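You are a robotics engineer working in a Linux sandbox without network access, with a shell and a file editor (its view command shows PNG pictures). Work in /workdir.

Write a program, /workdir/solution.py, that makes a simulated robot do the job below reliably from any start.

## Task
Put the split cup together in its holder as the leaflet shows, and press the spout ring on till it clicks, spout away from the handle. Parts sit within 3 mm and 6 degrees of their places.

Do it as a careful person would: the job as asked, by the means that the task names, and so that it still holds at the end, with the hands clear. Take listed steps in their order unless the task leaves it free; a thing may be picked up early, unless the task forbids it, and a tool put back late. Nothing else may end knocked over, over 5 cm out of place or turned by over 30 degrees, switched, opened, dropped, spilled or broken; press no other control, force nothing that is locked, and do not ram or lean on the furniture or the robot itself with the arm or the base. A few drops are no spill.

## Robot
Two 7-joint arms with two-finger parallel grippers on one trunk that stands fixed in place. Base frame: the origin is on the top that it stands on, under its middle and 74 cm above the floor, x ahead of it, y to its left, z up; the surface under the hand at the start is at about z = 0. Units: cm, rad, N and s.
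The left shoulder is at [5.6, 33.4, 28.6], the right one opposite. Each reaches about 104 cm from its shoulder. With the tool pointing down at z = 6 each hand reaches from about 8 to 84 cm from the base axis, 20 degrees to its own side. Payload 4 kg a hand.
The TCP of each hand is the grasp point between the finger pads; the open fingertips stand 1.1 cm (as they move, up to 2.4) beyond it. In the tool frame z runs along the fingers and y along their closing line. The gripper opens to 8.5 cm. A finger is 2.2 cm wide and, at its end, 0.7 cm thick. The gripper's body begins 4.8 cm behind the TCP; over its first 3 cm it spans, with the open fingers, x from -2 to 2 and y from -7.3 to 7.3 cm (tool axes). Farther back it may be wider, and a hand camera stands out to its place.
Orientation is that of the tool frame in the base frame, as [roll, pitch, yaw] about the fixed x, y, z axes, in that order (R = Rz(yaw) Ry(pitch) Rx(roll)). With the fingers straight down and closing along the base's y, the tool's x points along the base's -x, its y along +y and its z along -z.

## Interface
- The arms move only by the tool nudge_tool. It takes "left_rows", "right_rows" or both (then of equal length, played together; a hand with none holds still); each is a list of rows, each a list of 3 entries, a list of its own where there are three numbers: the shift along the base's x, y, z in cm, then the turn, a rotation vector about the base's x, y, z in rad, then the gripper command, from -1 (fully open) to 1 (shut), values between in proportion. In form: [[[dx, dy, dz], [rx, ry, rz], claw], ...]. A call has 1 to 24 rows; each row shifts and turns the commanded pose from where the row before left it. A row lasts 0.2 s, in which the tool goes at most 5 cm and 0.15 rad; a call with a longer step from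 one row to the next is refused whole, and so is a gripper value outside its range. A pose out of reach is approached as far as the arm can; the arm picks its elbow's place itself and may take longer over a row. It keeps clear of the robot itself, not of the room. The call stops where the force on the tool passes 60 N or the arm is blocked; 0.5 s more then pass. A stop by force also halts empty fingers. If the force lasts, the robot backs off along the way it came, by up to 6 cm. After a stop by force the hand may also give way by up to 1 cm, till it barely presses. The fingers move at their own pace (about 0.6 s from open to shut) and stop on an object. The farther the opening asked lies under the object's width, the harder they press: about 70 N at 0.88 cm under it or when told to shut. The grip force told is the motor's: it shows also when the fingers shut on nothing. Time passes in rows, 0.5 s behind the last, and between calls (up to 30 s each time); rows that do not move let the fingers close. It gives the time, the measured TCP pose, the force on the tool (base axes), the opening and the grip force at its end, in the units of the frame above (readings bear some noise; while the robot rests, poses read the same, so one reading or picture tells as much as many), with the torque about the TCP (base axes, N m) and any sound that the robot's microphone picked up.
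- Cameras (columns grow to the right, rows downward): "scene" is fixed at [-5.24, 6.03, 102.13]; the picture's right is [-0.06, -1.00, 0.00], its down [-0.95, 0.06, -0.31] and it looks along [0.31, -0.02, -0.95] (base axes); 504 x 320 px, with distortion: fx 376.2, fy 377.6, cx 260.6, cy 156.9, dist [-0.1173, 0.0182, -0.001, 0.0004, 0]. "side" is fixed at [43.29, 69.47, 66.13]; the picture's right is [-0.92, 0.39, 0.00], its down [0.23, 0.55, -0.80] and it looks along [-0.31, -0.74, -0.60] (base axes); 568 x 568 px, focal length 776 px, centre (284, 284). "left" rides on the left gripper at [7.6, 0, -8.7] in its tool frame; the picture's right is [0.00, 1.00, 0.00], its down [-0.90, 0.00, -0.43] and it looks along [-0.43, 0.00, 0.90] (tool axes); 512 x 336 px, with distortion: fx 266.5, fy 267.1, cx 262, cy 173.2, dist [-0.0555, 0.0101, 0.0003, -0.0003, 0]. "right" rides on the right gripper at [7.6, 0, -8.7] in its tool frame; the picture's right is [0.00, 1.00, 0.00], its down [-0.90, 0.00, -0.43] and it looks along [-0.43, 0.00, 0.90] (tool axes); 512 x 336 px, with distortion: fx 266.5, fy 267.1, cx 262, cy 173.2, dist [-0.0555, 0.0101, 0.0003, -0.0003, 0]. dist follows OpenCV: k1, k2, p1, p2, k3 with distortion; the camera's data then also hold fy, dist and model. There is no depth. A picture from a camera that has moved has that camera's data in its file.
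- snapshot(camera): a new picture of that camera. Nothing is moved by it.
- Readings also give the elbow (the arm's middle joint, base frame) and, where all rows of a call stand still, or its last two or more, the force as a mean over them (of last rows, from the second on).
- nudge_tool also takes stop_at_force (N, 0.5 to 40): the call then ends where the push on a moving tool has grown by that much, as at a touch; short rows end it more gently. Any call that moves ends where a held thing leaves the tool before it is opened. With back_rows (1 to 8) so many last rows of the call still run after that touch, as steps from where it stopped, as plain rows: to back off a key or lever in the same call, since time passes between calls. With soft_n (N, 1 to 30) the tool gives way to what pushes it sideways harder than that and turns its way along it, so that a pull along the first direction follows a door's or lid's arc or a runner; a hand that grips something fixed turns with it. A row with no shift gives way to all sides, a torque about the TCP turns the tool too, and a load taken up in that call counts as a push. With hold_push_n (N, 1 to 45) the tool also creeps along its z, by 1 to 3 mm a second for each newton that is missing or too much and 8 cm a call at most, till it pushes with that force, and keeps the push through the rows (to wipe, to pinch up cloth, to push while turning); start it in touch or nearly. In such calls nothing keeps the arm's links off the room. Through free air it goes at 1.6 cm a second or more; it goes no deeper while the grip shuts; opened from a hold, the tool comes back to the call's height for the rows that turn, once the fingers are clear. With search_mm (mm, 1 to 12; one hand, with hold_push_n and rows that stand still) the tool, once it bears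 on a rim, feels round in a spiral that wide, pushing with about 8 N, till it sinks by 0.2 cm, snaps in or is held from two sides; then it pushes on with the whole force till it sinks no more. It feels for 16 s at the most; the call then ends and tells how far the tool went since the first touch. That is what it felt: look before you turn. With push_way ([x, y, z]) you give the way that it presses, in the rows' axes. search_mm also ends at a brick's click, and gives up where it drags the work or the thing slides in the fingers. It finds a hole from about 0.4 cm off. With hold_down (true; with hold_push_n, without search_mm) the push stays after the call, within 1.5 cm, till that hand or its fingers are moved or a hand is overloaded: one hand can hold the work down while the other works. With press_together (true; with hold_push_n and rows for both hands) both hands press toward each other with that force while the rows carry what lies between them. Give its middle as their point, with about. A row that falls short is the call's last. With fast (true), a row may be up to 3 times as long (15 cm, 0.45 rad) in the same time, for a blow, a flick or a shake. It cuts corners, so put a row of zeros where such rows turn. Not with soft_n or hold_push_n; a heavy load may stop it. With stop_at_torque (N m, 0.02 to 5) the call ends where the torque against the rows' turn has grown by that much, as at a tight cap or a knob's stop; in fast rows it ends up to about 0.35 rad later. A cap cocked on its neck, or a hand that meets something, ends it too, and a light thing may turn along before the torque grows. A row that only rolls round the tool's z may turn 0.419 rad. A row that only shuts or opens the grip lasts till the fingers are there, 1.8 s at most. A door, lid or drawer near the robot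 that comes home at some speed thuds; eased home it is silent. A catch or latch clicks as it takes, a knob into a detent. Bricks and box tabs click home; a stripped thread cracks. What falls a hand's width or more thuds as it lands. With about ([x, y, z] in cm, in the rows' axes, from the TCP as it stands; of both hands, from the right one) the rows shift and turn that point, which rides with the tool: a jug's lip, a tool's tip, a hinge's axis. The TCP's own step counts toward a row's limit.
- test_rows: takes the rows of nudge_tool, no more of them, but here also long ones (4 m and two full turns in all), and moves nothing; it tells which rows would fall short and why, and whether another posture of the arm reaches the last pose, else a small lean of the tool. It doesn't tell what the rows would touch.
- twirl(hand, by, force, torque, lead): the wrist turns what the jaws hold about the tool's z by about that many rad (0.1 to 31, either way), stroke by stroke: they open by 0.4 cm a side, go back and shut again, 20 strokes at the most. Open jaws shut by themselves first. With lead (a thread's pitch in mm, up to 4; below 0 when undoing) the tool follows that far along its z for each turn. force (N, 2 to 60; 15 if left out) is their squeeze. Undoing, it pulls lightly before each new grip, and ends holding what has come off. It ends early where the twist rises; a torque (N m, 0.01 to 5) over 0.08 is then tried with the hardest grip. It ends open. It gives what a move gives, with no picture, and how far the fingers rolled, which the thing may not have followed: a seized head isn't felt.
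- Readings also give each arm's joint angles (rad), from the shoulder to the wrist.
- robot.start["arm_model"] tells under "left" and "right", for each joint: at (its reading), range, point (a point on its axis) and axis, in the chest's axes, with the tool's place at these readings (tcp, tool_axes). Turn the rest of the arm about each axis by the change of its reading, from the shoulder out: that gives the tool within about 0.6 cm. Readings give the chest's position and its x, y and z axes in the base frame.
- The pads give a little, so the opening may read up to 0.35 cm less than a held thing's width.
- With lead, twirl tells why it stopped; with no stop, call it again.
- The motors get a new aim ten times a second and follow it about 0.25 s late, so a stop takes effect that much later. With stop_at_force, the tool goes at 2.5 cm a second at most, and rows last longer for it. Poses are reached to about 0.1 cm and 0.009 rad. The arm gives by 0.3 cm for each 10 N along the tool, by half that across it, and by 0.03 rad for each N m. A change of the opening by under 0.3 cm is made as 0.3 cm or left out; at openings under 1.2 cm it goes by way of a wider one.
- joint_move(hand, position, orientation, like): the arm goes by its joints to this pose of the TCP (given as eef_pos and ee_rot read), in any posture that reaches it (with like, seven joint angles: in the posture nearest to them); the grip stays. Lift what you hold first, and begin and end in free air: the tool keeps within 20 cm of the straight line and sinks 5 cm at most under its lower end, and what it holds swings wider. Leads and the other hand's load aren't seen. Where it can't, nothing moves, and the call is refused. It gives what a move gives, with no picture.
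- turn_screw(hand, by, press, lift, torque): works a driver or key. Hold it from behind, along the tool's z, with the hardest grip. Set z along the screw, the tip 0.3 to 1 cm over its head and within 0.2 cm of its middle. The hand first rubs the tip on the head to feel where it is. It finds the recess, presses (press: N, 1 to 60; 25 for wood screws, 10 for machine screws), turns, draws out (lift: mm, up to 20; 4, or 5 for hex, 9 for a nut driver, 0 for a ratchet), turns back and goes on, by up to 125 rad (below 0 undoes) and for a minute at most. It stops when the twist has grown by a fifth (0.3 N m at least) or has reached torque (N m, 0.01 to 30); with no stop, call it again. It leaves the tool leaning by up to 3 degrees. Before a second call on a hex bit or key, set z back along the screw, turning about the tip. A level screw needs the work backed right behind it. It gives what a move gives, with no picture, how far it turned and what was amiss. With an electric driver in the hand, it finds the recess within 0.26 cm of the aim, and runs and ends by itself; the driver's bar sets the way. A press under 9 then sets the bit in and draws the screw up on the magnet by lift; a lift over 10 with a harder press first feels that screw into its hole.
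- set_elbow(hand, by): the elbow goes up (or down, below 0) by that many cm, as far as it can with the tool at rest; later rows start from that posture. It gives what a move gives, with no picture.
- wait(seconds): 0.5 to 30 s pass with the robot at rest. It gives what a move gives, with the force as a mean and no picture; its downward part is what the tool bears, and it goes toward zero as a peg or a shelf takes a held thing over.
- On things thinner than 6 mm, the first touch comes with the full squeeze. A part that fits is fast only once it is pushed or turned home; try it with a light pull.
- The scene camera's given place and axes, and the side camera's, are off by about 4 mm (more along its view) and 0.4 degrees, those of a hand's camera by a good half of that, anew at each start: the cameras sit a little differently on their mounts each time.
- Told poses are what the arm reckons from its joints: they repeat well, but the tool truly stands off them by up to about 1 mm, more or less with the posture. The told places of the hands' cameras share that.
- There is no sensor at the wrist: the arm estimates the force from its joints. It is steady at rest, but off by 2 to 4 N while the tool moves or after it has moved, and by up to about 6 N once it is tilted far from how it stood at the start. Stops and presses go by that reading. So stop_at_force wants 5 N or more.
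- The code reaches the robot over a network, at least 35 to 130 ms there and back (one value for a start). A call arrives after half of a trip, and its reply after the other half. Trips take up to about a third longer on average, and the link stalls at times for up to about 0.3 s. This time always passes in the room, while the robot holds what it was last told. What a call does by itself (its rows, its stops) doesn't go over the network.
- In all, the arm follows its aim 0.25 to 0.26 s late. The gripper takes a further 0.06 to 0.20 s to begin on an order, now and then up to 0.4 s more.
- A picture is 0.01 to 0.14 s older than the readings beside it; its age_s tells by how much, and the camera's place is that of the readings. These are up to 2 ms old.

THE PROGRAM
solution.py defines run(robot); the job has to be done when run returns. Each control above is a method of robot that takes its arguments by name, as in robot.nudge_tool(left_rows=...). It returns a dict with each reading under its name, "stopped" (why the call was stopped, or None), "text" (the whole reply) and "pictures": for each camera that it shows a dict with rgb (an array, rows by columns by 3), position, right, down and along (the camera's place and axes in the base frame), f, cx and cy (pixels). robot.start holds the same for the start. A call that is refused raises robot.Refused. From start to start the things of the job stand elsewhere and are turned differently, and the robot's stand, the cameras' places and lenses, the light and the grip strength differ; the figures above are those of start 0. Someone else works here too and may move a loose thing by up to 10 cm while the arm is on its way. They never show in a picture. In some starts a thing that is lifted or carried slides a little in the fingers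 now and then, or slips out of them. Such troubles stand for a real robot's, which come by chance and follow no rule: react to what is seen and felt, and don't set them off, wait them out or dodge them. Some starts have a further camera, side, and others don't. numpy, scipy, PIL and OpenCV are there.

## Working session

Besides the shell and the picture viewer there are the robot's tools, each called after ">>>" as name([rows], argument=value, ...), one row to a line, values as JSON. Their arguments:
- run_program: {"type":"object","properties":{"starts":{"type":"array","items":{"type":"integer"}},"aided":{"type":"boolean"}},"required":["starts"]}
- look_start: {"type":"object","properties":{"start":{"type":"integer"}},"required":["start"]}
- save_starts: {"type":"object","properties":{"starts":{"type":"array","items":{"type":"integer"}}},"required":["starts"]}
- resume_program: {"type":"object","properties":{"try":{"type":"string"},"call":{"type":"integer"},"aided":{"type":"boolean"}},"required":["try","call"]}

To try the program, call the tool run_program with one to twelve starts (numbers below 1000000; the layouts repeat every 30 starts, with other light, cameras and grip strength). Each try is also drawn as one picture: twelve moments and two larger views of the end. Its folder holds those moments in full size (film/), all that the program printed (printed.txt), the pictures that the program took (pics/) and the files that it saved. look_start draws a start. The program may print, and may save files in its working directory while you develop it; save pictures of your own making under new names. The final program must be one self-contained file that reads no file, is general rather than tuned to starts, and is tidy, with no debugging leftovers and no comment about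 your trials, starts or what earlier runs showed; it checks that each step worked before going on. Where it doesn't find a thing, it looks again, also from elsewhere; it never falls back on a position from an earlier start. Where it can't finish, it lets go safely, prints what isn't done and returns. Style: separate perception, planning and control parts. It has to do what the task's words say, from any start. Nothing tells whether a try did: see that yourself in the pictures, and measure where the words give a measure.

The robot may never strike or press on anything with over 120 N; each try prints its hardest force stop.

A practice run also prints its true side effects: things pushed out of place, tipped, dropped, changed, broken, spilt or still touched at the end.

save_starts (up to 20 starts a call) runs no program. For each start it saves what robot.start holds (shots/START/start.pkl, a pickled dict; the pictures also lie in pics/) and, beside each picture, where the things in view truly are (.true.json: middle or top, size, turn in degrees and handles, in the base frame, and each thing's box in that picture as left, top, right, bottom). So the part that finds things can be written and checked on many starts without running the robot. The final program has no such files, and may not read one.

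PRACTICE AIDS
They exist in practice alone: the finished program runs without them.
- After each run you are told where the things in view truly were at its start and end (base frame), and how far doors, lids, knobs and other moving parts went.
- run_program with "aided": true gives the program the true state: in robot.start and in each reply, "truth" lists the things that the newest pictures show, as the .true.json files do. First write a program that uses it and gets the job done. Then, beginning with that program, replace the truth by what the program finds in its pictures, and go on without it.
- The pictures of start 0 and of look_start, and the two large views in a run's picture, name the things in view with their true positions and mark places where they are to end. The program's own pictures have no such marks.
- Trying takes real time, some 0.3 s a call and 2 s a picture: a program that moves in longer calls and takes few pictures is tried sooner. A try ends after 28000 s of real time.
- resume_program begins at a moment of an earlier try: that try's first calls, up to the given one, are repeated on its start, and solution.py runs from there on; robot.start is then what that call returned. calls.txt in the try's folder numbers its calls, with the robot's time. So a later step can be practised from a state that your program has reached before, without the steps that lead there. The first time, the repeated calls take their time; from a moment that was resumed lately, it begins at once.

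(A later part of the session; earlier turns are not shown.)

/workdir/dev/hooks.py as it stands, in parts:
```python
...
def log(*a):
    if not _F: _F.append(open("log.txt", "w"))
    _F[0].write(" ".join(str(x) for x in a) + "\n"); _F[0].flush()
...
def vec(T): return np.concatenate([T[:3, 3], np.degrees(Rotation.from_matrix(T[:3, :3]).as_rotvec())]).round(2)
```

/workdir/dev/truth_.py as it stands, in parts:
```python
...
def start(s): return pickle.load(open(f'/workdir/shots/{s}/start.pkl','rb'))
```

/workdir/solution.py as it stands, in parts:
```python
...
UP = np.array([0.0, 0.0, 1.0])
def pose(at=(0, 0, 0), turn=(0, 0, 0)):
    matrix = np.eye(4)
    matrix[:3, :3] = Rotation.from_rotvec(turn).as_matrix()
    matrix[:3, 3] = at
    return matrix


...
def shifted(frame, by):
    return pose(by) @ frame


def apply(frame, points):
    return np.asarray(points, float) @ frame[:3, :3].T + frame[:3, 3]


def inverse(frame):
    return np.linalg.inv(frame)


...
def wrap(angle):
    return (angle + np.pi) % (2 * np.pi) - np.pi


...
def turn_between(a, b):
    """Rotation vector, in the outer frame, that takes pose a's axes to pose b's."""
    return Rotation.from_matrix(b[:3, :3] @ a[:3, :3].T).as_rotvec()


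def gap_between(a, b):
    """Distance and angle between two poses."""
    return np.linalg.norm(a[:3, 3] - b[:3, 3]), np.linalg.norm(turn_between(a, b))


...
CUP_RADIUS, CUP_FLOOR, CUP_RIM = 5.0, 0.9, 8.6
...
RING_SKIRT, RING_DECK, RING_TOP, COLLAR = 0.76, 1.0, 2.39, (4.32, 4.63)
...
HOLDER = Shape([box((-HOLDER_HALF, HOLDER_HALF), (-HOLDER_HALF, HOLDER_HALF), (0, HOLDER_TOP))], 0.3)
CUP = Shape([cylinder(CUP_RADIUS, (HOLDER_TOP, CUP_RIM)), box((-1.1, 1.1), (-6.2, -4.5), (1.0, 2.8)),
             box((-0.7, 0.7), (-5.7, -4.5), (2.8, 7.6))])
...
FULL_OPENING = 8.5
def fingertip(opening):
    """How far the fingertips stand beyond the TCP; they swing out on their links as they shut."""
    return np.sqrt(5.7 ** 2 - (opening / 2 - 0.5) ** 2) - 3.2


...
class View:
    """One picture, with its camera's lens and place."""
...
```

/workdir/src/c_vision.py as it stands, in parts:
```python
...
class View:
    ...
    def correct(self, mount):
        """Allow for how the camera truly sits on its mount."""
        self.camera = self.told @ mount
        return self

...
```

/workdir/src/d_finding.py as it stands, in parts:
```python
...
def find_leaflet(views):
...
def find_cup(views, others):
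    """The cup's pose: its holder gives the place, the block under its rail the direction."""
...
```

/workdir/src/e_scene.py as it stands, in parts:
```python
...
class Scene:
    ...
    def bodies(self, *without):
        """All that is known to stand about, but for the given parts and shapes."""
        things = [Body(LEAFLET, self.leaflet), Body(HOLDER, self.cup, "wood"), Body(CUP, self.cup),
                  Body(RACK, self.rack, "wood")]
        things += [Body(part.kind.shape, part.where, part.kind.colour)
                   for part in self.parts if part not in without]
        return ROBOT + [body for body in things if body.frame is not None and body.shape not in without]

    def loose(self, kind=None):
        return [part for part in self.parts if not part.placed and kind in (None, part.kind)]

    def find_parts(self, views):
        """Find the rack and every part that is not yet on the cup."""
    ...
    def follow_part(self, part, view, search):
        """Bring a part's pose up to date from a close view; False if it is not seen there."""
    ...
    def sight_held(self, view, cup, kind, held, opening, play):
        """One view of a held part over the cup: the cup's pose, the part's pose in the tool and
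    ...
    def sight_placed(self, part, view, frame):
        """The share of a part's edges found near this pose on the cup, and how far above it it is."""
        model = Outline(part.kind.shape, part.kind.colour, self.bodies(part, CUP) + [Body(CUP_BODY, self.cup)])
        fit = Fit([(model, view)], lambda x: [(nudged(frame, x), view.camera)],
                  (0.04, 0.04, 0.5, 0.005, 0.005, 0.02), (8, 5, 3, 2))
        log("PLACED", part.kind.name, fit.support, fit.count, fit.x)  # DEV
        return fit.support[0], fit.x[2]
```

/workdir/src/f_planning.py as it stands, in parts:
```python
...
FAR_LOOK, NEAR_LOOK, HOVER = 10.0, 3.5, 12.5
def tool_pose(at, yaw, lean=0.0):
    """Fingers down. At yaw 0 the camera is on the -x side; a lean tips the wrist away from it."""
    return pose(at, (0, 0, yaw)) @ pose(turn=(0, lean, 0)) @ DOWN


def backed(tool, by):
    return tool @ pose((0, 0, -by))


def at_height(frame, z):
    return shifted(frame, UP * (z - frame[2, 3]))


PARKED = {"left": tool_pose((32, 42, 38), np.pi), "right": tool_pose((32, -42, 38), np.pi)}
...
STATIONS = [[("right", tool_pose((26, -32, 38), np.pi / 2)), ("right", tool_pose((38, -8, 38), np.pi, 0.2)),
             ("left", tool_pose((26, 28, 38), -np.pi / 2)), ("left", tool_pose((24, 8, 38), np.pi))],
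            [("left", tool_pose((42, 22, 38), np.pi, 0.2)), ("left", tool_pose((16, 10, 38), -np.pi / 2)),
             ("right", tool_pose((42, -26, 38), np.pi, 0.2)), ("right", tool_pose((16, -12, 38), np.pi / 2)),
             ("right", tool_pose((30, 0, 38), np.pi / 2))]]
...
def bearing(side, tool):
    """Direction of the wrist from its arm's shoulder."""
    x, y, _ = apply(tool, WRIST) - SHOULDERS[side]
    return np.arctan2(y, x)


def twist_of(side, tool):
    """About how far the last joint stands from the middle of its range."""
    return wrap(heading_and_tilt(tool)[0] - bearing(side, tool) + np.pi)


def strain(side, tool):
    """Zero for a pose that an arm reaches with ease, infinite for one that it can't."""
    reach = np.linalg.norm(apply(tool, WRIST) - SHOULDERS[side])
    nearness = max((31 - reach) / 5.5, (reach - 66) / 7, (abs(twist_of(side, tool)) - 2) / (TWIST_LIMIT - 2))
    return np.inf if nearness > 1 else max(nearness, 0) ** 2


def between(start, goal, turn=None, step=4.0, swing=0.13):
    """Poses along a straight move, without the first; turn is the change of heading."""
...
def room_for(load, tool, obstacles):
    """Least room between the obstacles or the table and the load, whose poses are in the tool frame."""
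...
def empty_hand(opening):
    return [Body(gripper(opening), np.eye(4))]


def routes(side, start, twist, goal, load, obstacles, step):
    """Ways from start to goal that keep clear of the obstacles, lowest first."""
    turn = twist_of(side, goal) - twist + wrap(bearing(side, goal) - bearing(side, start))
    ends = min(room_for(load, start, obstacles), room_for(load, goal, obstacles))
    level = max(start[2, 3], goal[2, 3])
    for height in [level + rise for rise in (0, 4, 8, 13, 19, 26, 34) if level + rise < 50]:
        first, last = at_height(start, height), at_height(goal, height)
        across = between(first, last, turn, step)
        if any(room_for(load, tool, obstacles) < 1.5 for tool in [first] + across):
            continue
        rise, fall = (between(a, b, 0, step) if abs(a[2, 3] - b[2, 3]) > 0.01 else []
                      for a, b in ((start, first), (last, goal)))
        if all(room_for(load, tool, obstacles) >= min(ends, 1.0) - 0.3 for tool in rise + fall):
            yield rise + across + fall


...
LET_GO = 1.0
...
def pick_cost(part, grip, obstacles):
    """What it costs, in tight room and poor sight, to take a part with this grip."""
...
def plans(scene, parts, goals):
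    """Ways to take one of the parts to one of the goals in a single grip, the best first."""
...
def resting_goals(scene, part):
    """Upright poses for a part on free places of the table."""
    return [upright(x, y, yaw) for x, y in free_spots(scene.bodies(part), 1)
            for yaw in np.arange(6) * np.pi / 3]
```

```bash
cd /workdir; cat > src/g_control.py <<'EOF'


# =====================================================================================
# Control
# =====================================================================================


class Trouble(Exception):
    """A step did not go as planned; the job looks again and tries anew."""


class Link:
    """The robot and its latest readings."""

    def __init__(self, robot):
        self.robot, self.readings = robot, dict(robot.start)
        self.snapped = False

    def call(self, name, **arguments):
        try:
            reply = getattr(self.robot, name)(**arguments)
        except self.robot.Refused as refusal:
            raise Trouble(f"{name} was refused: {refusal}")
        self.readings.update(reply)
        self.snapped |= any(line.startswith("heard") and ("snap" in line or "click" in line)
                            for line in reply.get("text", "").splitlines())
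        return reply

    def picture(self, camera):
        return self.call("snapshot", camera=camera)["pictures"][camera]


class Hand:
    """One arm with its gripper and camera.

    aim is the commanded pose of the tool, part what the hand holds and held that part's pose in
    the tool. mount corrects the camera's told place; cup is the cup's pose as this hand sees it.
    """

    def __init__(self, link, side):
        self.link, self.side = link, side
        self.claw = 1 - 2 * min(self.opening / FULL_OPENING, 1.0)
        self.aim, self.mount, self.cup = self.tool, np.eye(4), None
        self.part = self.held = None

    def _read(self, name):
        return np.array(self.link.readings[f"{self.side}_{name}"], float)

    @property
    def tool(self):
        return pose(self._read("eef_pos"), Rotation.from_euler("xyz", self._read("ee_rot")).as_rotvec())

    @property
    def opening(self):
        return float(self._read("width"))

    @property
    def force(self):
        return self._read("force")

    @property
    def twist(self):
        joint = self._read("joint angles")[6] * (1 if self.side == "right" else -1)
        return joint + wrap(twist_of(self.side, self.tool) - joint)

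    def _rows(self, path):
        return [[(b[:3, 3] - a[:3, 3]).tolist(), turn_between(a, b).tolist(), self.claw]
                for a, b in zip([self.aim] + path, path)]

    def can_follow(self, *paths):
        """Whether the arm reaches along these paths, one after the other."""
        most = 24 // len(paths)
        keys = [tool for path in paths for tool in path[::-1][::-(-len(path) // most)][::-1]]
        try:
            reply = self.link.call("test_rows", **{self.side + "_rows": self._rows(keys)})
        except Trouble:
            return False
        return "fall short" not in reply["text"]

    def follow(self, path, **options):
        """Go through the poses; gives the reason if the arm stopped early."""
        for first in range(0, len(path), 24):
            piece = path[first:first + 24]
            reply = self.link.call("nudge_tool", **{self.side + "_rows": self._rows(piece)}, **options)
            stopped = reply["stopped"] or ("out of reach" if "out of reach" in reply["text"] else None)
            self.aim = self.tool if stopped else piece[-1]
            if self.part is not None and self.opening < 0.15:
                name, self.part = self.part.kind.name, None
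                raise Trouble(f"the {name} slipped out of the fingers")
            if stopped:
                return stopped
        return None

    def move(self, goal, step=3.0, **options):
        return self.follow(between(self.aim, goal, step=step), **options)

    def reach(self, goal, step=3.0, **options):
        """A straight move that has to arrive."""
        stopped = self.move(goal, step, **options)
        if stopped:
            raise Trouble(f"the {self.side} hand was stopped: {stopped}")

    def settle(self, goal, point=(0, 0, 0), within=0.03, tries=4):
        """Small steps until a point that rides with the tool stands over its place at the goal."""
        for _ in range(tries):
            error = apply(goal, point) - apply(self.tool, point)
            if np.linalg.norm(error[:2]) < within and abs(error[2]) < 0.12:
                break
            self.follow([shifted(self.aim, 0.8 * error)])

    def route_to(self, goal, obstacles):
        load = empty_hand(self.opening) + ([Body(self.part.kind.shape, self.held)] if self.part else [])
        for path in routes(self.side, self.aim, self.twist, goal, load, obstacles, 3.0 if self.part else 4.0):
            if self.can_follow(path):
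                return path
        return None

    def travel(self, goal, obstacles):
        path = self.route_to(goal, obstacles)
        if path is None:
            raise Trouble(f"the {self.side} hand has no way to {goal[:3, 3].round(1)}")
        stopped = self.follow(path)
        distance, angle = gap_between(self.tool, goal)
        if distance > 0.6 or angle > 0.05:
            raise Trouble(f"the {self.side} hand did not arrive: {stopped}")

    def set_opening(self, width):
        claw = float(np.clip(1 - 2 * width / FULL_OPENING, -1, 1))
        if abs(claw - self.claw) > 0.01:
            self.claw = claw
            self.follow([self.aim])

    def look(self):
        return View(self.link.picture(self.side), self.tool, self.opening).correct(self.mount)
EOF
cat > src/h_job.py <<'EOF'


# =====================================================================================
# The job
# =====================================================================================

# How far a held part may have moved in the fingers: shift and turn in the tool's axes.
PLAY = np.array([0.2, 0.08, 0.3, 0.02, 0.06, 0.05])
ENTRY_OFFSETS = [(0, 0), (0, 0), (0.07, 0), (-0.07, 0), (0, 0.07), (0, -0.07), (0.14, 0), (-0.14, 0)]
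ATTEMPTS = 8


class Job:
    def __init__(self, robot):
        self.link = Link(robot)
        self.hands = {side: Hand(self.link, side) for side in SHOULDERS}
        self.scene = Scene()

    # --- Looking. ----------------------------------------------------------------------

    def park(self, hand):
        if gap_between(hand.aim, PARKED[hand.side])[0] > 1:
            hand.travel(PARKED[hand.side], self.scene.bodies())

    def take(self, side):
        """The hand of this side, with the other one out of its way."""
        for hand in self.hands.values():
            if hand.side != side:
                self.park(hand)
        return self.hands[side]

    def look_from(self, stations):
        """(hand, view) pairs from those of the stations that can be reached."""
        looks = []
        for side, tool in stations:
            hand = self.take(side)
            try:
                hand.set_opening(FULL_OPENING)
                hand.travel(tool, self.scene.bodies())
            except Trouble as trouble:
                log("STATION", trouble)  # DEV
                continue
            looks.append((hand, hand.look()))
        return looks

    def get_bearings(self):
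        """Find the leaflet and the cup, calibrate both hand cameras on the cup, then find the parts."""
        scene = self.scene
        for hand in self.hands.values():
            hand.move(at_height(hand.aim, max(hand.aim[2, 3], PARKED[hand.side][2, 3])))
        for hand in self.hands.values():
            self.park(hand)
        overview, looks = [View(self.link.picture("scene"))], []
        for stations in STATIONS:
            looks += self.look_from(stations)
            views = [view for _, view in looks]
            scene.leaflet = find_leaflet(overview + views)
            scene.cup = find_cup(views, scene.bodies(HOLDER, CUP))
            if scene.leaflet is not None and scene.cup is not None:
                break
        if scene.cup is None:
            raise Trouble("the cup was not found")
        for side in SHOULDERS:
            looks += self.calibrate(side)
        scene.find_parts([view.correct(hand.mount) for hand, view in looks])
        log("SCENE", [(p.kind.name, None if p.where is None else vec(p.where)[[0, 1, 5]]) for p in scene.parts])  # DEV

    def calibrate(self, side):
        hand, looks = self.hands[side], []
        for twists in ((-1.5, 0, 1.5), (2.2, 0.7, -0.7, -2.2)):
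            looks += self.look_from([(side, over_cup(side, self.scene.cup, twist)) for twist in twists])
            found = calibrate([view for _, view in looks], self.scene.cup, self.scene.bodies(HOLDER, CUP))
            if found:
                hand.cup, hand.mount = found
                self.scene.cup = hand.cup
                log("CAL", side, vec(hand.cup), vec(hand.mount))  # DEV
                return looks
        raise Trouble(f"the {side} camera could not be calibrated on the cup")

    def survey(self, kind):
        """Look over the table anew, and from elsewhere if no part of this kind is seen."""
        looks = []
        for stations in STATIONS:
            looks += self.look_from(stations)
            self.scene.find_parts([view for _, view in looks])
            log("SCENE", [(p.kind.name, None if p.where is None else vec(p.where)[[0, 1, 5]]) for p in self.scene.parts])  # DEV
            if any(part.where is not None for part in self.scene.loose(kind)):
                return

    # --- Taking a part. ----------------------------------------------------------------

    def choose(self, parts, goals):
        """The best plan that an arm can follow from the part to the goal."""
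        for plan in plans(self.scene, parts, goals)[:14]:
            hand = self.take(plan.side)
            if hand.can_follow(*plan_paths(plan, hand.aim, hand.twist)):
                log("PLAN", plan.side, round(plan.cost, 2), plan.part.kind.name, vec(plan.part.where), "grip", vec(plan.grip.tool), plan.grip.opening)  # DEV
                return plan
        return None

    def close_in(self, plan):
        """Bring the open hand to the part, looking twice; False if the plan no longer fits."""
        hand, part, grip = self.hands[plan.side], plan.part, plan.grip
        hand.set_opening(grip.opening)
        hand.travel(backed(part.where @ grip.tool, FAR_LOOK), self.scene.bodies())
        for next_distance, search in ((NEAR_LOOK, True), (0.0, False)):
            expected = part.where
            if not self.scene.follow_part(part, hand.look(), search):
                raise Trouble(f"the {part.kind.name} is not where it was")
            distance, angle = gap_between(part.where, expected)
            if distance > 1.0 or angle > 0.15 or np.isinf(pick_cost(part, grip, self.scene.bodies(part))):
                hand.reach(backed(expected @ grip.tool, FAR_LOOK))
                return False
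            hand.reach(backed(part.where @ grip.tool, next_distance), 1.0, stop_at_force=12)
        hand.settle(part.where @ grip.tool, within=0.08, tries=2)
        return True

    def pick(self, plan):
        hand, part = self.hands[plan.side], plan.part
        hand.set_opening(0)
        if abs(hand.opening - plan.grip.width) > 0.3:
            hand.set_opening(plan.grip.opening)
            raise Trouble(f"the fingers did not close on the {part.kind.name} as they should")
        hand.part, hand.held = part, centred(inverse(hand.tool) @ part.where, plan.grip)
        part.where, part.racked = None, False
        hand.reach(shifted(hand.aim, 3 * UP), 0.75)

    def fetch(self, kind, goals):
        """Take a part of this kind in a grip that suits one of the goals; gives that plan."""
        for _ in range(ATTEMPTS):
            parts = [part for part in self.scene.loose(kind) if part.where is not None]
            if not parts:
                raise Trouble(f"no {kind.name} is in sight")
            direct = self.choose(parts, goals)
            plan = direct or self.choose(parts, resting_goals(self.scene, parts[0]))
            if plan is None:
                raise Trouble(f"no hand can take the {kind.name}")
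            if self.close_in(plan):
                self.pick(plan)
                if direct:
                    return plan
                self.set_down(self.hands[plan.side], plan.goal)
        raise Trouble(f"the {kind.name} could not be taken")

    # --- Putting a part down or in. ----------------------------------------------------

    def let_go(self, hand):
        part, hand.part = hand.part, None
        part.where = hand.tool @ hand.held
        hand.set_opening(hand.opening + LET_GO)
        hand.reach(backed(hand.aim, 6), 1.5)

    def set_down(self, hand, goal):
        tool = goal @ inverse(hand.held)
        hand.travel(shifted(tool, 4 * UP), self.scene.bodies())
        hand.move(shifted(tool, 0.6 * UP), 0.5, stop_at_force=8)
        hand.move(shifted(tool, -0.6 * UP), 0.1, stop_at_force=6)
        self.let_go(hand)

    def take_aim(self, hand):
        """Look at the held part over the cup; gives the cup's pose as seen from here."""
        kind = hand.part.kind
        cup, held, support = self.scene.sight_held(hand.look(), hand.cup, kind, hand.held, hand.opening, PLAY)
        if support < 0.4:
            raise Trouble(f"the {kind.name} is not seen in the fingers")
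        hand.held = held
        return cup

    def insert(self, hand, goal):
        """Lower the held part into its guide, down to the goal, which is a pose in the cup."""
        kind = hand.part.kind

        def tool_at(z, offset=(0, 0)):
            return cup @ shifted(at_height(goal, z), (*offset, 0)) @ inverse(hand.held)

        cup = hand.cup
        hand.travel(tool_at(HOVER), self.scene.bodies())
        cup = self.take_aim(hand)
        hand.reach(tool_at(CUP_RIM + 1.0), 1.5)
        cup = self.take_aim(hand)
        for offset in ENTRY_OFFSETS:
            hand.move(tool_at(kind.entry + 0.3, offset), 0.5, stop_at_force=8)
            cup = self.take_aim(hand)
            hand.settle(tool_at(kind.entry + 0.25, offset), hand.held[:3, 3])
            log("OFF", vec(inverse(cup) @ hand.tool @ hand.held))  # DEV
            depth = min(1.2, kind.entry + 0.25 - goal[2, 3] + 0.4)
            hand.move(shifted(hand.aim, -depth * UP), 0.15, stop_at_force=6)
            height = (inverse(cup) @ hand.tool @ hand.held)[2, 3]
            log("ENTRY", kind.name, offset, round(height - kind.entry, 2))  # DEV
            if height < kind.entry - 0.45:
                break
        else:
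            raise Trouble(f"the {kind.name} does not enter")
        if height > goal[2, 3] + 1:
            hand.move(tool_at(goal[2, 3] + 0.5), 0.5, stop_at_force=12)
            hand.move(tool_at(goal[2, 3] - 0.5), 0.1, stop_at_force=6)
        log("DOWN", vec(inverse(cup) @ hand.tool @ hand.held))  # DEV

    def place(self, kind, goals):
        plan = self.fetch(kind, [self.scene.cup @ goal for goal in goals])
        hand, part = self.hands[plan.side], plan.part
        goal = min(goals, key=lambda goal: gap_between(self.scene.cup @ goal, plan.goal)[1])
        self.insert(hand, goal)
        self.let_go(hand)
        support, rise = self.scene.sight_placed(part, hand.look(), hand.cup @ goal)
        if support < 0.4 or abs(rise) > 0.3:
            raise Trouble(f"the {kind.name} is not seen in its place")
        part.where, part.placed = self.scene.cup @ goal, True

    def press_ring(self):
        ring = self.scene.parts[-1]
        for side, tool in press_poses(self.scene, ring):
            hand = self.take(side)
            tool = hand.cup @ tool
            hand.set_opening(PRESS_OPENING)
            if hand.route_to(shifted(tool, 4 * UP), self.scene.bodies()):
                break
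        else:
            raise Trouble("no hand can reach over the ring")
        hand.travel(shifted(tool, 4 * UP), self.scene.bodies())
        hand.reach(shifted(tool, 0.8 * UP), 1.0, stop_at_force=12)
        hand.settle(shifted(tool, 0.8 * UP), within=0.06, tries=2)
        hand.move(shifted(hand.aim, -1.6 * UP), 0.1, stop_at_force=6)
        self.link.snapped = False
        for _ in range(10):
            if hand.move(shifted(hand.aim, -0.35 * UP), 0.15) or self.link.snapped:
                break
        hand.reach(shifted(tool, 6 * UP), 1.0)
        support, rise = self.scene.sight_placed(ring, hand.look(), at_height(hand.cup @ STEPS[-1][1][0], RING_HOME))
        if not self.link.snapped:
            raise Trouble("the ring did not click")

    # --- The whole. --------------------------------------------------------------------

    def recover(self):
        for hand in self.hands.values():
            if hand.aim[2, 3] < 30:
                hand.move(shifted(hand.aim, 10 * UP), 1.0)
            if hand.part is not None:
                self.set_down(hand, resting_goals(self.scene, hand.part)[0])

    def run(self):
        self.get_bearings()
        for kind, goals in STEPS:
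            for attempt in range(4):
                try:
                    if attempt:
                        self.recover()
                        self.survey(kind)
                    self.place(kind, goals)
                    break
                except Trouble as trouble:
                    print(f"{kind.name}: {trouble}")
                    log("TROUBLE", trouble)  # DEV
            else:
                raise Trouble(f"the {kind.name} is not in")
        self.press_ring()
        for hand in self.hands.values():
            self.park(hand)


def run(robot):
    try:
        Job(robot).run()
    except Trouble as trouble:
        print(f"Not done: {trouble}")
EOF
cat >> src/f_planning.py <<'EOF'


def centred(held, grip):
    """A part's pose in the tool after the closing fingers have pushed it between them."""
    planned = inverse(grip.tool)
    turn = turn_between(planned, held) * (0, 1, 0)
    shift = apply(held, grip.tool[:3, 3]) * (1, 0, 1)
    return pose(shift, turn) @ planned


def plan_paths(plan, start, twist):
    """The legs of a plan in outline, for asking the arm whether it reaches along them."""
    pick, put = plan.part.where @ plan.grip.tool, plan.goal @ plan.grip.tool
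    look, level = backed(pick, FAR_LOOK), at_height(plan.goal, HOVER + 2) @ plan.grip.tool
    lifted, high = at_height(pick, level[2, 3]), at_height(look, max(look[2, 3], start[2, 3]))
    return [between(start, high, turn_for(plan.side, start, twist, high)), [look, pick, lifted],
            between(lifted, level, turn_for(plan.side, lifted, twist_of(plan.side, lifted), level)), [put]]


# --- Poses over the cup. ---------------------------------------------------------------

PRESS_OPENING = 8.3


def over_cup(side, cup, twist):
    """A pose from which the hand's camera sees the cup and its holder from close by."""
    tool = tool_pose(apply(cup, (0, 0, 20)), 0)
    return tool_pose(tool[:3, 3], bearing(side, tool) + np.pi + twist)


def press_poses(scene, ring):
    """(side, tool pose in the cup) pairs with a fingertip on the collar at either side, the best first."""
    height = RING_RESTS + RING_TOP + fingertip(PRESS_OPENING)
    tools = [tool_pose((0, 0, height), yaw + skew) for yaw in (np.pi / 2, -np.pi / 2) for skew in (0, 0.6, -0.6)]
    rated = [(strain(side, scene.cup @ tool) + 0.5 * abs(tool[0, 0]), side, tool)
             for side in SHOULDERS for tool in tools
             if room_for(empty_hand(PRESS_OPENING), scene.cup @ tool, scene.bodies(ring)) > 0.3]
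    return [(side, tool) for cost, side, tool in sorted(rated, key=lambda row: row[0]) if np.isfinite(cost)]
EOF
python3 - <<'EOF'
def sub(path, old, new, count=1):
    s=open(path).read(); assert old in s, (path, old); open(path,'w').write(s.replace(old,new,count))
sub('/workdir/src/f_planning.py','''    turn = twist_of(side, goal) - twist + wrap(bearing(side, goal) - bearing(side, start))
    ends''','''    turn = turn_for(side, start, twist, goal)
    ends''')
sub('/workdir/src/f_planning.py','''def strain(side, tool):''','''def turn_for(side, start, twist, goal):
    """The change of heading from start to goal that keeps the last joint within its range."""
    return twist_of(side, goal) - twist + wrap(bearing(side, goal) - bearing(side, start))


def strain(side, tool):''')
EOF
cat > dev/build.sh <<'EOF'
#!/bin/bash
# dev build (with hooks) or final build
cd /workdir
if [ "$1" = final ]; then cat src/[a-h]_*.py | grep -v '# DEV$' > solution.py
else cat src/[a-h]_*.py dev/hooks.py $1 > solution.py; fi
python3 -c "import ast;ast.parse(open('/workdir/solution.py').read())" && wc -l solution.py
EOF
chmod +x dev/build.sh; dev/build.sh; python3 -m pyflakes solution.py 2>/dev/null | head; grep -n "heard" runs/007_start6/printed.txt | cut -c1-400
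```

```text
1442 solution.py
305:   #263 t295.9 right n7 d[ 0.   0.  -0.9] g-1.00  -> [25.06, 4.94, 11.13] [-3.14, 0.0, 1.572] F[-2.2, -10.2, 40.3] T[-0.04, 0.43, 0.25] w8.57 j7 0.134 ["right joints allow a turn about the tool's z of: [4.363, -3.665]", 'heard: snap']
```

>>> run_program(starts=[0,2])

```text
start 0: the program ran to its end; ended at 431 s after 200 calls; force stops 0; side effects: none; picture: runs/011_start0/film.png
truly, at the start (base frame, cm): medium divider middle [27.1, 17.3, 5.4], turned 179.0 degrees; narrow divider middle [20.7, 17.4, 5.4], turned 179.0 degrees; wide divider middle [30.3, 17.2, 5.4], turned 179.0 degrees; medium divider middle [33.5, 17.2, 5.4], turned 179.0 degrees; narrow divider middle [23.9, 17.3, 5.4], turned 179.0 degrees; cup handle middle [11.8, 12.8, 2.4], turned 138.0 degrees; spout ring middle [22.5, -22.2, 1.2], turned -128.0 degrees; cup leaflet middle [48.9, 4.7, 13.3], turned -95.0 degrees; split cup middle [20.0, -0.6, 4.6], turned -180.0 degrees; divider rack middle [27.1, 17.3, 1.3], turned -91.0 degrees
truly, at the end (base frame, cm): medium divider middle [27.1, 17.3, 5.4], turned 179.0 degrees; narrow divider middle [20.7, 17.4, 5.4], turned 179.0 degrees; wide divider middle [28.8, -7.6, 4.7], turned -176.0 degrees; medium divider middle [33.5, 17.2, 5.4], turned 179.0 degrees; narrow divider middle [23.9, 17.3, 5.4], turned 179.0 degrees; cup handle middle [11.8, 12.8, 2.4], turned 138.0 degrees; spout ring middle [22.5, -22.2, 1.2], turned -128.0 degrees; split cup middle [20.0, -0.6, 4.6], turned -180.0 degrees; cup leaflet middle [48.9, 4.7, 13.3], turned -95.0 degrees; divider rack middle [27.1, 17.3, 1.3], turned -91.0 degrees
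yellow divider: the yellow divider is not seen in its place
yellow divider: the yellow divider is not where it was
yellow divider: the yellow divider is not where it was
yellow divider: the yellow divider is not where it was
Not done: the yellow divider is not in

start 2: the program ran to its end; ended at 392 s after 220 calls; force stops 0; side effects: none; picture: runs/011_start2/film.png
truly, at the start (base frame, cm): medium divider middle [14.1, 20.1, 5.4], turned -175.0 degrees; narrow divider middle [7.7, 19.5, 5.4], turned -175.0 degrees; wide divider middle [17.2, 20.4, 5.4], turned -175.0 degrees; medium divider middle [20.4, 20.7, 5.4], turned -175.0 degrees; narrow divider middle [10.9, 19.8, 5.4], turned -175.0 degrees; cup handle middle [8.1, 2.0, 2.4], turned 177.0 degrees; spout ring middle [27.3, -11.9, 1.2], turned 39.0 degrees; cup leaflet middle [48.0, 5.0, 13.3], turned -89.0 degrees; split cup middle [20.0, 4.4, 4.6], turned -180.0 degrees; divider rack middle [14.1, 20.1, 1.3], turned -85.0 degrees
truly, at the end (base frame, cm): medium divider middle [21.5, 4.9, 5.8], turned 180.0 degrees; narrow divider middle [7.7, 19.5, 5.4], turned -175.0 degrees; wide divider middle [19.9, 4.9, 5.8], turned -180.0 degrees; medium divider middle [18.5, 5.0, 5.8], turned -180.0 degrees; narrow divider middle [10.9, 19.8, 5.4], turned -175.0 degrees; cup handle middle [8.1, 2.0, 2.4], turned 177.0 degrees; spout ring middle [27.3, -11.9, 1.2], turned 39.0 degrees; cup leaflet middle [48.0, 5.0, 13.3], turned -89.0 degrees; split cup middle [19.9, 4.4, 4.6], turned -180.0 degrees; divider rack middle [14.1, 20.1, 1.3], turned -85.0 degrees
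pink divider: the pink divider is not seen in its place
pink divider: no pink divider is in sight
pink divider: no pink divider is in sight
pink divider: no pink divider is in sight
Not done: the pink divider is not in
```

```bash
cd /workdir; cat > dev/lg.sh <<'EOF'
#!/bin/bash
grep -v '^   #' /workdir/runs/$1/log.txt | cut -c1-${2:-230}
EOF
chmod +x dev/lg.sh; dev/lg.sh 011_start0 | head -40; echo; dev/lg.sh 011_start2 | head -50
```

```text
CAL left [19.91  0.03  0.03  0.    0.    0.02] [-0.02 -0.13  0.14  0.03 -0.06 -0.04]
CAL right [19.88  0.07  0.03  0.    0.    0.21] [ 0.07  0.1  -0.33 -0.07  0.03  0.01]
SCENE [('yellow divider', array([ 30.13,  17.26, 178.87])), ('pink divider', array([ 33.29,  17.27, 178.74])), ('pink divider', array([ 26.89,  17.35, 179.1 ])), ('blue divider', array([ 20.53,  17.42, 179.08])), ('blue divider', 
PLAN left 0.0 yellow divider [ 30.13  17.26   0.59  -0.79  -0.15 178.87] grip [  0.     0.    10.41   0.   180.     0.  ] 4.2
FOLLOW yellow divider [0.67] [ 30.15  17.23   0.58  -0.21  -0.41 177.86] was [ 30.13  17.26   0.59  -0.79  -0.15 178.87]
FOLLOW yellow divider [0.69] [ 30.13  17.11   0.58   0.06   0.92 177.2 ] was [ 30.15  17.23   0.58  -0.21  -0.41 177.86]
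AIM [-0.22 -0.15 12.34 -0.51  0.36  1.9 ] x [-0.01  -0.039  0.021 -0.001  0.     0.     0.134  0.014  0.102  0.011  0.007 -0.03 ] [0.84 0.81 0.84] [101  83 123] doubt [0.022 0.028 0.035 0.004 0.003 0.006]
AIM [ 0.03 -0.12  9.35 -0.13 -0.95  0.21] x [ 0.008 -0.015  0.037 -0.     0.     0.001  0.044  0.023  0.109 -0.    -0.016 -0.003] [0.68 0.52 0.97] [ 84  46 140] doubt [0.022 0.029 0.034 0.005 0.003 0.005]
AIM [ 0.06 -0.13  8.86 -0.14 -0.27  0.09] x [ 0.009 -0.027 -0.007 -0.     0.     0.    -0.003  0.007  0.056  0.     0.     0.001] [0.9  0.71 0.95] [111  63 137] doubt [0.023 0.03  0.035 0.005 0.003 0.004]
OFF [-0.01 -0.    8.83 -0.14 -0.27  0.09]
ENTRY yellow divider (0, 0) -0.64
DOWN [-0.04 -0.02  7.96 -0.14 -0.27  0.09]
PLACED yellow divider [0.] [0] [0. 0. 0. 0. 0. 0.]
TROUBLE the yellow divider is not seen in its place
SCENE [('yellow divider', None), ('pink divider', array([ 33.37,  17.19, 179.14])), ('pink divider', array([ 26.98,  17.32, 178.56])), ('blue divider', array([ 20.49,  17.45, 178.99])), ('blue divider', array([ 23.7 ,  17.43, 178.
SCENE [('yellow divider', array([28.7 , -7.54,  3.85])), ('pink divider', array([33.37, 17.21, -0.82])), ('pink divider', array([26.96, 17.34, -1.41])), ('blue divider', array([20.5 , 17.41, -0.99])), ('blue divider', array([23.7 
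PLAN left 0.0 yellow divider [28.7  -7.54  0.01 -0.    0.    3.85] grip [  0.     0.    10.41 180.    -0.     0.  ] 4.2
FOLLOW yellow divider [0.48, 0.3] [28.64 -7.68  0.01 -0.    0.    3.51] was [28.7  -7.54  0.01 -0.    0.    3.85]
TROUBLE the yellow divider is not where it was
SCENE [('yellow divider', None), ('pink divider', array([ 33.41,  17.18, 179.16])), ('pink divider', array([ 27.05,  17.33, 179.17])), ('blue divider', array([ 20.49,  17.53, 179.1 ])), ('blue divider', array([ 23.73,  17.44, 179.
SCENE [('yellow divider', array([28.72, -7.48,  3.56])), ('pink divider', array([33.39, 17.25, -0.85])), ('pink divider', array([26.96, 17.36, -1.35])), ('blue divider', array([20.49, 17.51, -1.2 ])), ('blue divider', array([23.7 
PLAN left 0.0 yellow divider [28.72 -7.48 -0.   -0.   -0.    3.56] grip [  0.     0.    10.41 180.    -0.     0.  ] 4.2
FOLLOW yellow divider [0.46, 0.3] [28.64 -7.67 -0.   -0.    0.    3.81] was [28.72 -7.48 -0.   -0.   -0.    3.56]
TROUBLE the yellow divider is not where it was
SCENE [('yellow divider', None), ('pink divider', array([33.37, 17.27, -0.82])), ('pink divider', array([27.01, 17.33, -1.34])), ('blue divider', array([20.5 , 17.47, -0.58])), ('blue divider', array([23.72, 17.41, -0.63])), ('han
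SCENE [('yellow divider', array([28.69, -7.46,  4.11])), ('pink divider', array([33.38, 17.25, -0.81])), ('pink divider', array([26.97, 17.35, -1.37])), ('blue divider', array([20.5 , 17.44, -1.  ])), ('blue divider', array([23.7 
PLAN left 0.0 yellow divider [28.69 -7.46  0.    0.   -0.    4.11] grip [  0.     0.    10.41 180.    -0.     0.  ] 4.2
FOLLOW yellow divider [0.48, 0.3] [28.63 -7.68  0.   -0.   -0.    3.78] was [28.69 -7.46  0.    0.   -0.    4.11]
TROUBLE the yellow divider is not where it was

CAL left [19.98  4.95  0.02 -0.   -0.   -0.  ] [-0.09 -0.01  0.04 -0.11  0.1   0.07]
CAL right [20.    5.02  0.02 -0.   -0.   -0.17] [-0.17 -0.    0.1   0.09  0.03  0.04]
SCENE [('yellow divider', array([17.24, 20.34,  5.74])), ('pink divider', array([14.11, 20.07,  5.71])), ('pink divider', array([20.44, 20.68,  5.46])), ('blue divider', array([ 7.6 , 19.53,  6.28])), ('blue divider', array([10.83
PLAN right 0.0 yellow divider [17.24 20.34  0.59 -0.27 -0.    5.74] grip [  0.     0.    10.41   0.   180.     0.  ] 4.2
FOLLOW yellow divider [0.72] [17.37 20.33  0.59 -0.55 -0.37  6.63] was [17.24 20.34  0.59 -0.27 -0.    5.74]
FOLLOW yellow divider [0.71] [17.38 20.28  0.58 -0.83 -0.59  7.33] was [17.37 20.33  0.59 -0.55 -0.37  6.63]
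AIM [ 0.15  0.04 12.3   1.08  0.6  -2.35] x [-0.042  0.015 -0.021 -0.     0.     0.    -0.071  0.032  0.181 -0.017  0.012  0.033] [1.   0.83 0.88] [114  87 126] doubt [0.022 0.027 0.034 0.004 0.003 0.006]
AIM [ 0.07 -0.11  9.57 -0.23  0.09 -0.27] x [-0.032  0.005  0.    -0.    -0.    -0.     0.016 -0.013 -0.006 -0.001 -0.002  0.003] [0.99 0.7  0.88] [119  64 127] doubt [0.022 0.03  0.034 0.005 0.003 0.006]
AIM [ 0.08 -0.11  8.87 -0.25  0.09 -0.21] x [-0.029  0.022  0.003  0.    -0.     0.    -0.006  0.011 -0.025  0.    -0.    -0.002] [0.99 0.58 0.88] [121  51 127] doubt [0.022 0.029 0.033 0.005 0.003 0.006]
OFF [-0.02 -0.05  8.78 -0.24  0.03 -0.21]
ENTRY yellow divider (0, 0) -0.96
DOWN [ 0.09 -0.14  0.82 -0.07  0.04 -0.15]
PLACED yellow divider [0.958] [23] [ 0.002 -0.024  0.002  0.003  0.    -0.001]
PLAN right 0.0 pink divider [14.11 20.07  0.59  0.15 -0.39  5.71] grip [  0.     0.    10.41   0.   180.     0.  ] 4.2
FOLLOW pink divider [0.86] [14.2  20.15  0.57  0.16 -1.21  5.47] was [14.11 20.07  0.59  0.15 -0.39  5.71]
FOLLOW pink divider [0.81] [14.23 20.18  0.55  0.11 -1.66  5.22] was [14.2  20.15  0.57  0.16 -1.21  5.47]
AIM [ 1.39  0.06 12.38  0.09  1.96  0.18] x [-0.018 -0.047  0.005  0.002  0.    -0.001 -0.167  0.007  0.118 -0.     0.034 -0.001] [0.96 0.87 0.89] [128 104 124] doubt [0.023 0.027 0.034 0.004 0.003 0.007]
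AIM [ 1.53 -0.04  9.56  0.41  0.23  0.3 ] x [-0.01   0.005  0.01   0.002  0.    -0.001 -0.039  0.039 -0.002 -0.005  0.003 -0.004] [1.   0.74 0.88] [128  78 120] doubt [0.024 0.029 0.035 0.005 0.003 0.007]
AIM [ 1.43 -0.04  8.87 -0.25 -0.02  0.06] x [-0.025 -0.029  0.013  0.003  0.    -0.     0.018 -0.039 -0.018  0.003 -0.     0.003] [1.   0.67 0.89] [127  69 124] doubt [0.024 0.027 0.035 0.005 0.003 0.006]
OFF [ 1.45  0.07  8.89 -0.25 -0.02  0.06]
ENTRY pink divider (0, 0) -0.97
DOWN [ 1.52 -0.07  0.82 -0.13 -0.02  0.07]
PLACED pink divider [0.885] [23] [-0.001 -0.01  -0.049  0.001 -0.    -0.001]
PLAN right 0.0 pink divider [20.44 20.68  0.59  0.06 -0.11  5.46] grip [  0.     0.    10.41   0.   180.     0.  ] 4.2
FOLLOW pink divider [0.98] [20.51 20.75  0.57 -0.01 -0.4   5.67] was [20.44 20.68  0.59  0.06 -0.11  5.46]
FOLLOW pink divider [0.79] [20.51 20.83  0.56  0.51 -0.46  3.98] was [20.51 20.75  0.57 -0.01 -0.4   5.67]
AIM [-1.55 -0.12 12.43 -0.55  0.65  1.81] x [-0.06  -0.033  0.024  0.001 -0.001 -0.    -0.063 -0.002  0.078  0.013  0.011 -0.03 ] [0.96 0.55 0.87] [111  47  93] doubt [0.027 0.026 0.042 0.004 0.005 0.008]
AIM [-1.7  -0.15  9.51 -0.22  0.08 -0.25] x [ 0.008 -0.015  0.014 -0.    -0.     0.001 -0.024 -0.002  0.018  0.004 -0.001  0.011] [1.   0.23 0.87] [120  16  93] doubt [0.026 0.03  0.043 0.004 0.005 0.009]
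AIM [-1.6   0.02  8.88  0.39  0.01  0.19] x [ 0.007  0.001  0.013 -0.    -0.     0.     0.016  0.004  0.019 -0.002  0.002 -0.002] [1.   0.18 0.86] [120  12  92] doubt [0.027 0.03  0.044 0.005 0.005 0.008]
OFF [-1.5   0.02  8.87  0.34  0.13  0.19]
ENTRY pink divider (0, 0) -0.91
DOWN [-1.58 -0.02  0.85  0.28  0.02  0.13]
PLACED pink divider [0.] [0] [0. 0. 0. 0. 0. 0.]
TROUBLE the pink divider is not seen in its place
SCENE [('yellow divider', array([20.  ,  5.02, -0.17])), ('pink divider', array([21.5 ,  5.01, -0.17])), ('pink divider', None), ('blue divider', array([ 7.64, 19.58,  5.33])), ('blue divider', array([10.85, 19.73,  5.07])), ('han
SCENE [('yellow divider', array([20.  ,  5.02, -0.17])), ('pink divider', array([21.5 ,  5.01, -0.17])), ('pink divider', None), ('blue divider', array([ 7.65, 19.62,  5.43])), ('blue divider', array([10.86, 19.73,  5.15])), ('han
TROUBLE no pink divider is in sight
SCENE [('yellow divider', array([20.  ,  5.02, -0.17])), ('pink divider', array([21.5 ,  5.01, -0.17])), ('pink divider', None), ('blue divider', array([ 7.67, 19.6 ,  5.41])), ('blue divider', array([10.84, 19.85,  5.01])), ('han
SCENE [('yellow divider', array([20.  ,  5.02, -0.17])), ('pink divider', array([21.5 ,  5.01, -0.17])), ('pink divider', None), ('blue divider', array([ 7.65, 19.64,  5.58])), ('blue divider', array([10.84, 19.82,  5.38])), ('han
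TROUBLE no pink divider is in sight
SCENE [('yellow divider', array([20.  ,  5.02, -0.17])), ('pink divider', array([21.5 ,  5.01, -0.17])), ('pink divider', None), ('blue divider', array([ 7.7 , 19.57,  5.34])), ('blue divider', array([10.85, 19.78,  5.12])), ('han
SCENE [('yellow divider', array([20.  ,  5.02, -0.17])), ('pink divider', array([21.5 ,  5.01, -0.17])), ('pink divider', None), ('blue divider', array([ 7.63, 19.58,  5.82])), ('blue divider', array([10.8 , 19.84,  4.73])), ('han
TROUBLE no pink divider is in sight
```

```bash
cd /workdir; grep -n "" runs/011_start0/log.txt | sed -n '/PLAN left/,/TROUBLE/p' | head -44 | cut -c1-420
```

```text
36:PLAN left 0.0 yellow divider [ 30.13  17.26   0.59  -0.79  -0.15 178.87] grip [  0.     0.    10.41   0.   180.     0.  ] 4.2
37:   #49 t101.3 left n1 d[0. 0. 0.] g0.01  -> [32.05, 41.99, 37.96] [-3.14, 0.003, 0.003] F[1.0, 0.8, -2.0] T[-0.24, 0.13, -0.09] w4.24 j7 0.379 
38:   #51 t104.4 left n12 d[ -2.05 -24.77 -17.  ] g0.01  -> [30.03, 17.17, 20.98] [3.141, -0.007, -0.024] F[0.1, 0.6, -0.9] T[-0.25, -0.01, 0.15] w4.24 j7 -0.805 
39:   #52 snapshot {'camera': 'left'}
40:FOLLOW yellow divider [0.67] [ 30.15  17.23   0.58  -0.21  -0.41 177.86] was [ 30.13  17.26   0.59  -0.79  -0.15 178.87]
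41:   #53 t107.8 left n7 d[ 0.17 -0.06 -6.51] g0.01 {'stop_at_force': 12} -> [30.13, 17.14, 14.43] [3.142, 0.004, -0.031] F[1.7, 1.2, 0.1] T[-0.26, 0.09, -0.01] w4.24 j7 -1.007 
42:   #54 snapshot {'camera': 'left'}
43:FOLLOW yellow divider [0.69] [ 30.13  17.11   0.58   0.06   0.92 177.2 ] was [ 30.15  17.23   0.58  -0.21  -0.41 177.86]
44:   #55 t110.0 left n4 d[ 0.02  0.05 -3.51] g0.01 {'stop_at_force': 12} -> [30.19, 17.19, 10.91] [3.132, 0.005, -0.051] F[0.6, -0.6, 0.0] T[-0.1, 0.02, 0.17] w4.24 j7 -1.11 
45:   #56 t111.2 left n1 d[0. 0. 0.] g1.00  -> [30.17, 17.21, 10.97] [3.132, 0.003, -0.049] F[0.3, -1.0, -0.6] T[-0.12, 0.04, 0.05] w2.4 j7 -1.108 
46:   #57 t112.6 left n4 d[0. 0. 3.] g1.00  -> [30.21, 17.22, 13.94] [3.132, 0.003, -0.051] F[1.0, -0.2, -0.4] T[0.03, 0.18, -0.23] w2.4 j7 -1.004 
47:   #59 t118.2 left n24 d[ -8.98 -15.04   8.94] g1.00  -> [21.2, 2.04, 22.89] [3.138, 0.006, -2.745] F[1.1, 1.6, -0.6] T[-0.29, 0.31, 0.01] w2.4 j7 0.775 
48:   #60 t119.4 left n3 d[-1.28 -2.15  0.  ] g1.00  -> [19.83, -0.09, 22.89] [3.14, 0.003, -3.138] F[1.8, 0.1, -1.0] T[0.11, 0.23, -0.06] w2.4 j7 1.056 
49:   #61 snapshot {'camera': 'left'}
50:AIM [-0.22 -0.15 12.34 -0.51  0.36  1.9 ] x [-0.01  -0.039  0.021 -0.001  0.     0.     0.134  0.014  0.102  0.011  0.007 -0.03 ] [0.84 0.81 0.84] [101  83 123] doubt [0.022 0.028 0.035 0.004 0.003 0.006]
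51:   #62 t120.9 left n2 d[ 0.11 -0.07 -2.78] g1.00  -> [19.93, -0.13, 20.03] [3.133, 0.01, 3.114] F[0.5, 0.0, -1.0] T[-0.06, 0.17, 0.15] w2.4 j7 1.038 
52:   #63 snapshot {'camera': 'left'}
53:AIM [ 0.03 -0.12  9.35 -0.13 -0.95  0.21] x [ 0.008 -0.015  0.037 -0.     0.     0.001  0.044  0.023  0.109 -0.    -0.016 -0.003] [0.68 0.52 0.97] [ 84  46 140] doubt [0.022 0.029 0.034 0.005 0.003 0.005]
54:   #64 t122.4 left n2 d[ 0.09 -0.   -0.57] g1.00 {'stop_at_force': 8} -> [20.09, -0.17, 19.55] [3.133, -0.002, 3.112] F[-0.3, -0.4, 0.4] T[-0.03, 0.01, 0.19] w2.4 j7 1.047 
55:   #65 snapshot {'camera': 'left'}
56:AIM [ 0.06 -0.13  8.86 -0.14 -0.27  0.09] x [ 0.009 -0.027 -0.007 -0.     0.     0.    -0.003  0.007  0.056  0.     0.     0.001] [0.9  0.71 0.95] [111  63 137] doubt [0.023 0.03  0.035 0.005 0.003 0.004]
57:   #66 t123.6 left n1 d[-0.04  0.1  -0.01] g1.00  -> [20.1, -0.06, 19.53] [3.133, -0.002, 3.112] F[0.0, -0.7, -0.2] T[0.01, -0.03, 0.19] w2.4 j7 1.047 
58:   #67 t124.4 left n1 d[-0.05  0.02  0.01] g1.00  -> [20.02, -0.04, 19.52] [3.133, -0.002, 3.112] F[0.1, -0.3, -0.3] T[0.0, -0.09, 0.13] w2.4 j7 1.045 
59:OFF [-0.01 -0.    8.83 -0.14 -0.27  0.09]
60:   #68 t126.8 left n8 d[ 0.   0.  -1.2] g1.00 {'stop_at_force': 6} -> [19.95, -0.08, 18.65] [3.133, -0.004, 3.112] F[2.4, -0.9, -1.3] T[-0.02, 0.4, 0.05] w2.4 j7 1.035 ["stopped in row 8 (left hand): the force on the tool changed by as much as was asked; the commanded pose now lies on the row's line, as far along as the tool got"]
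61:ENTRY yellow divider (0, 0) -0.64
62:   #69 t127.9 left n13 d[ 0.13  0.01 -6.46] g1.00 {'stop_at_force': 12} -> [19.99, -0.05, 18.65] [3.133, -0.002, 3.112] F[2.4, -1.3, -1.3] T[0.04, 0.31, -0.1] w2.4 j7 1.037 ["stopped in row 2 (left hand): the force on the tool changed by as much as was asked; the commanded pose now lies on the row's line, as far along as the tool got"]
63:   #70 t129.2 left n24 d[ 0.03 -0.   -2.39] g1.00 {'stop_at_force': 6} -> [19.99, -0.06, 18.65] [3.133, -0.002, 3.112] F[2.9, -1.0, -0.6] T[0.01, 0.46, -0.1] w2.4 j7 1.037 ["stopped in row 3 (left hand): the force on the tool changed by as much as was asked; the commanded pose now lies on the row's line, as far along as the tool got"]
64:DOWN [-0.04 -0.02  7.96 -0.14 -0.27  0.09]
65:   #71 t130.2 left n1 d[0. 0. 0.] g0.20  -> [19.99, -0.07, 18.65] [3.133, -0.002, 3.112] F[2.9, -1.0, -1.0] T[0.02, 0.43, -0.09] w3.43 j7 1.037 
66:   #72 t131.6 left n4 d[ 0.01 -0.05  6.  ] g0.20  -> [20.03, -0.01, 24.71] [3.133, -0.004, 3.114] F[-0.1, -0.8, -2.0] T[0.01, -0.11, -0.18] w3.43 j7 1.121 
67:   #73 snapshot {'camera': 'left'}
68:PLACED yellow divider [0.] [0] [0. 0. 0. 0. 0. 0.]
69:TROUBLE the yellow divider is not seen in its place
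97:PLAN left 0.0 yellow divider [28.7  -7.54  0.01 -0.    0.    3.85] grip [  0.     0.    10.41 180.    -0.     0.  ] 4.2
98:   #113 t228.4 left n1 d[0. 0. 0.] g0.01  -> [32.08, 41.85, 38.0] [-3.141, 0.0, -0.005] F[1.2, 1.3, -2.2] T[-0.27, -0.05, -0.06] w4.24 j7 -0.906 
99:   #115 t232.8 left n18 d[ -3.3  -49.54 -17.59] g0.01  -> [28.73, -7.69, 20.36] [-3.142, -0.002, 0.066] F[1.9, -0.2, -0.1] T[-0.06, 0.24, -0.04] w4.24 j7 -1.682 
100:   #116 snapshot {'camera': 'left'}
101:FOLLOW yellow divider [0.48, 0.3] [28.64 -7.68  0.01 -0.    0.    3.51] was [28.7  -7.54  0.01 -0.    0.    3.85]
102:TROUBLE the yellow divider is not where it was
129:PLAN left 0.0 yellow divider [28.72 -7.48 -0.   -0.   -0.    3.56] grip [  0.     0.    10.41 180.    -0.     0.  ] 4.2
130:   #155 t327.5 left n1 d[0. 0. 0.] g0.01  -> [32.11, 41.81, 38.07] [3.138, -0.003, -0.003] F[0.8, 0.2, -1.4] T[-0.09, -0.04, -0.12] w4.24 j7 -0.932 
131:   #157 t331.9 left n18 d[ -3.28 -49.48 -17.6 ] g0.01  -> [28.83, -7.75, 20.37] [-3.141, -0.005, 0.061] F[0.5, 0.4, -0.8] T[-0.01, -0.11, 0.04] w4.24 j7 -1.684 
132:   #158 snapshot {'camera': 'left'}
```

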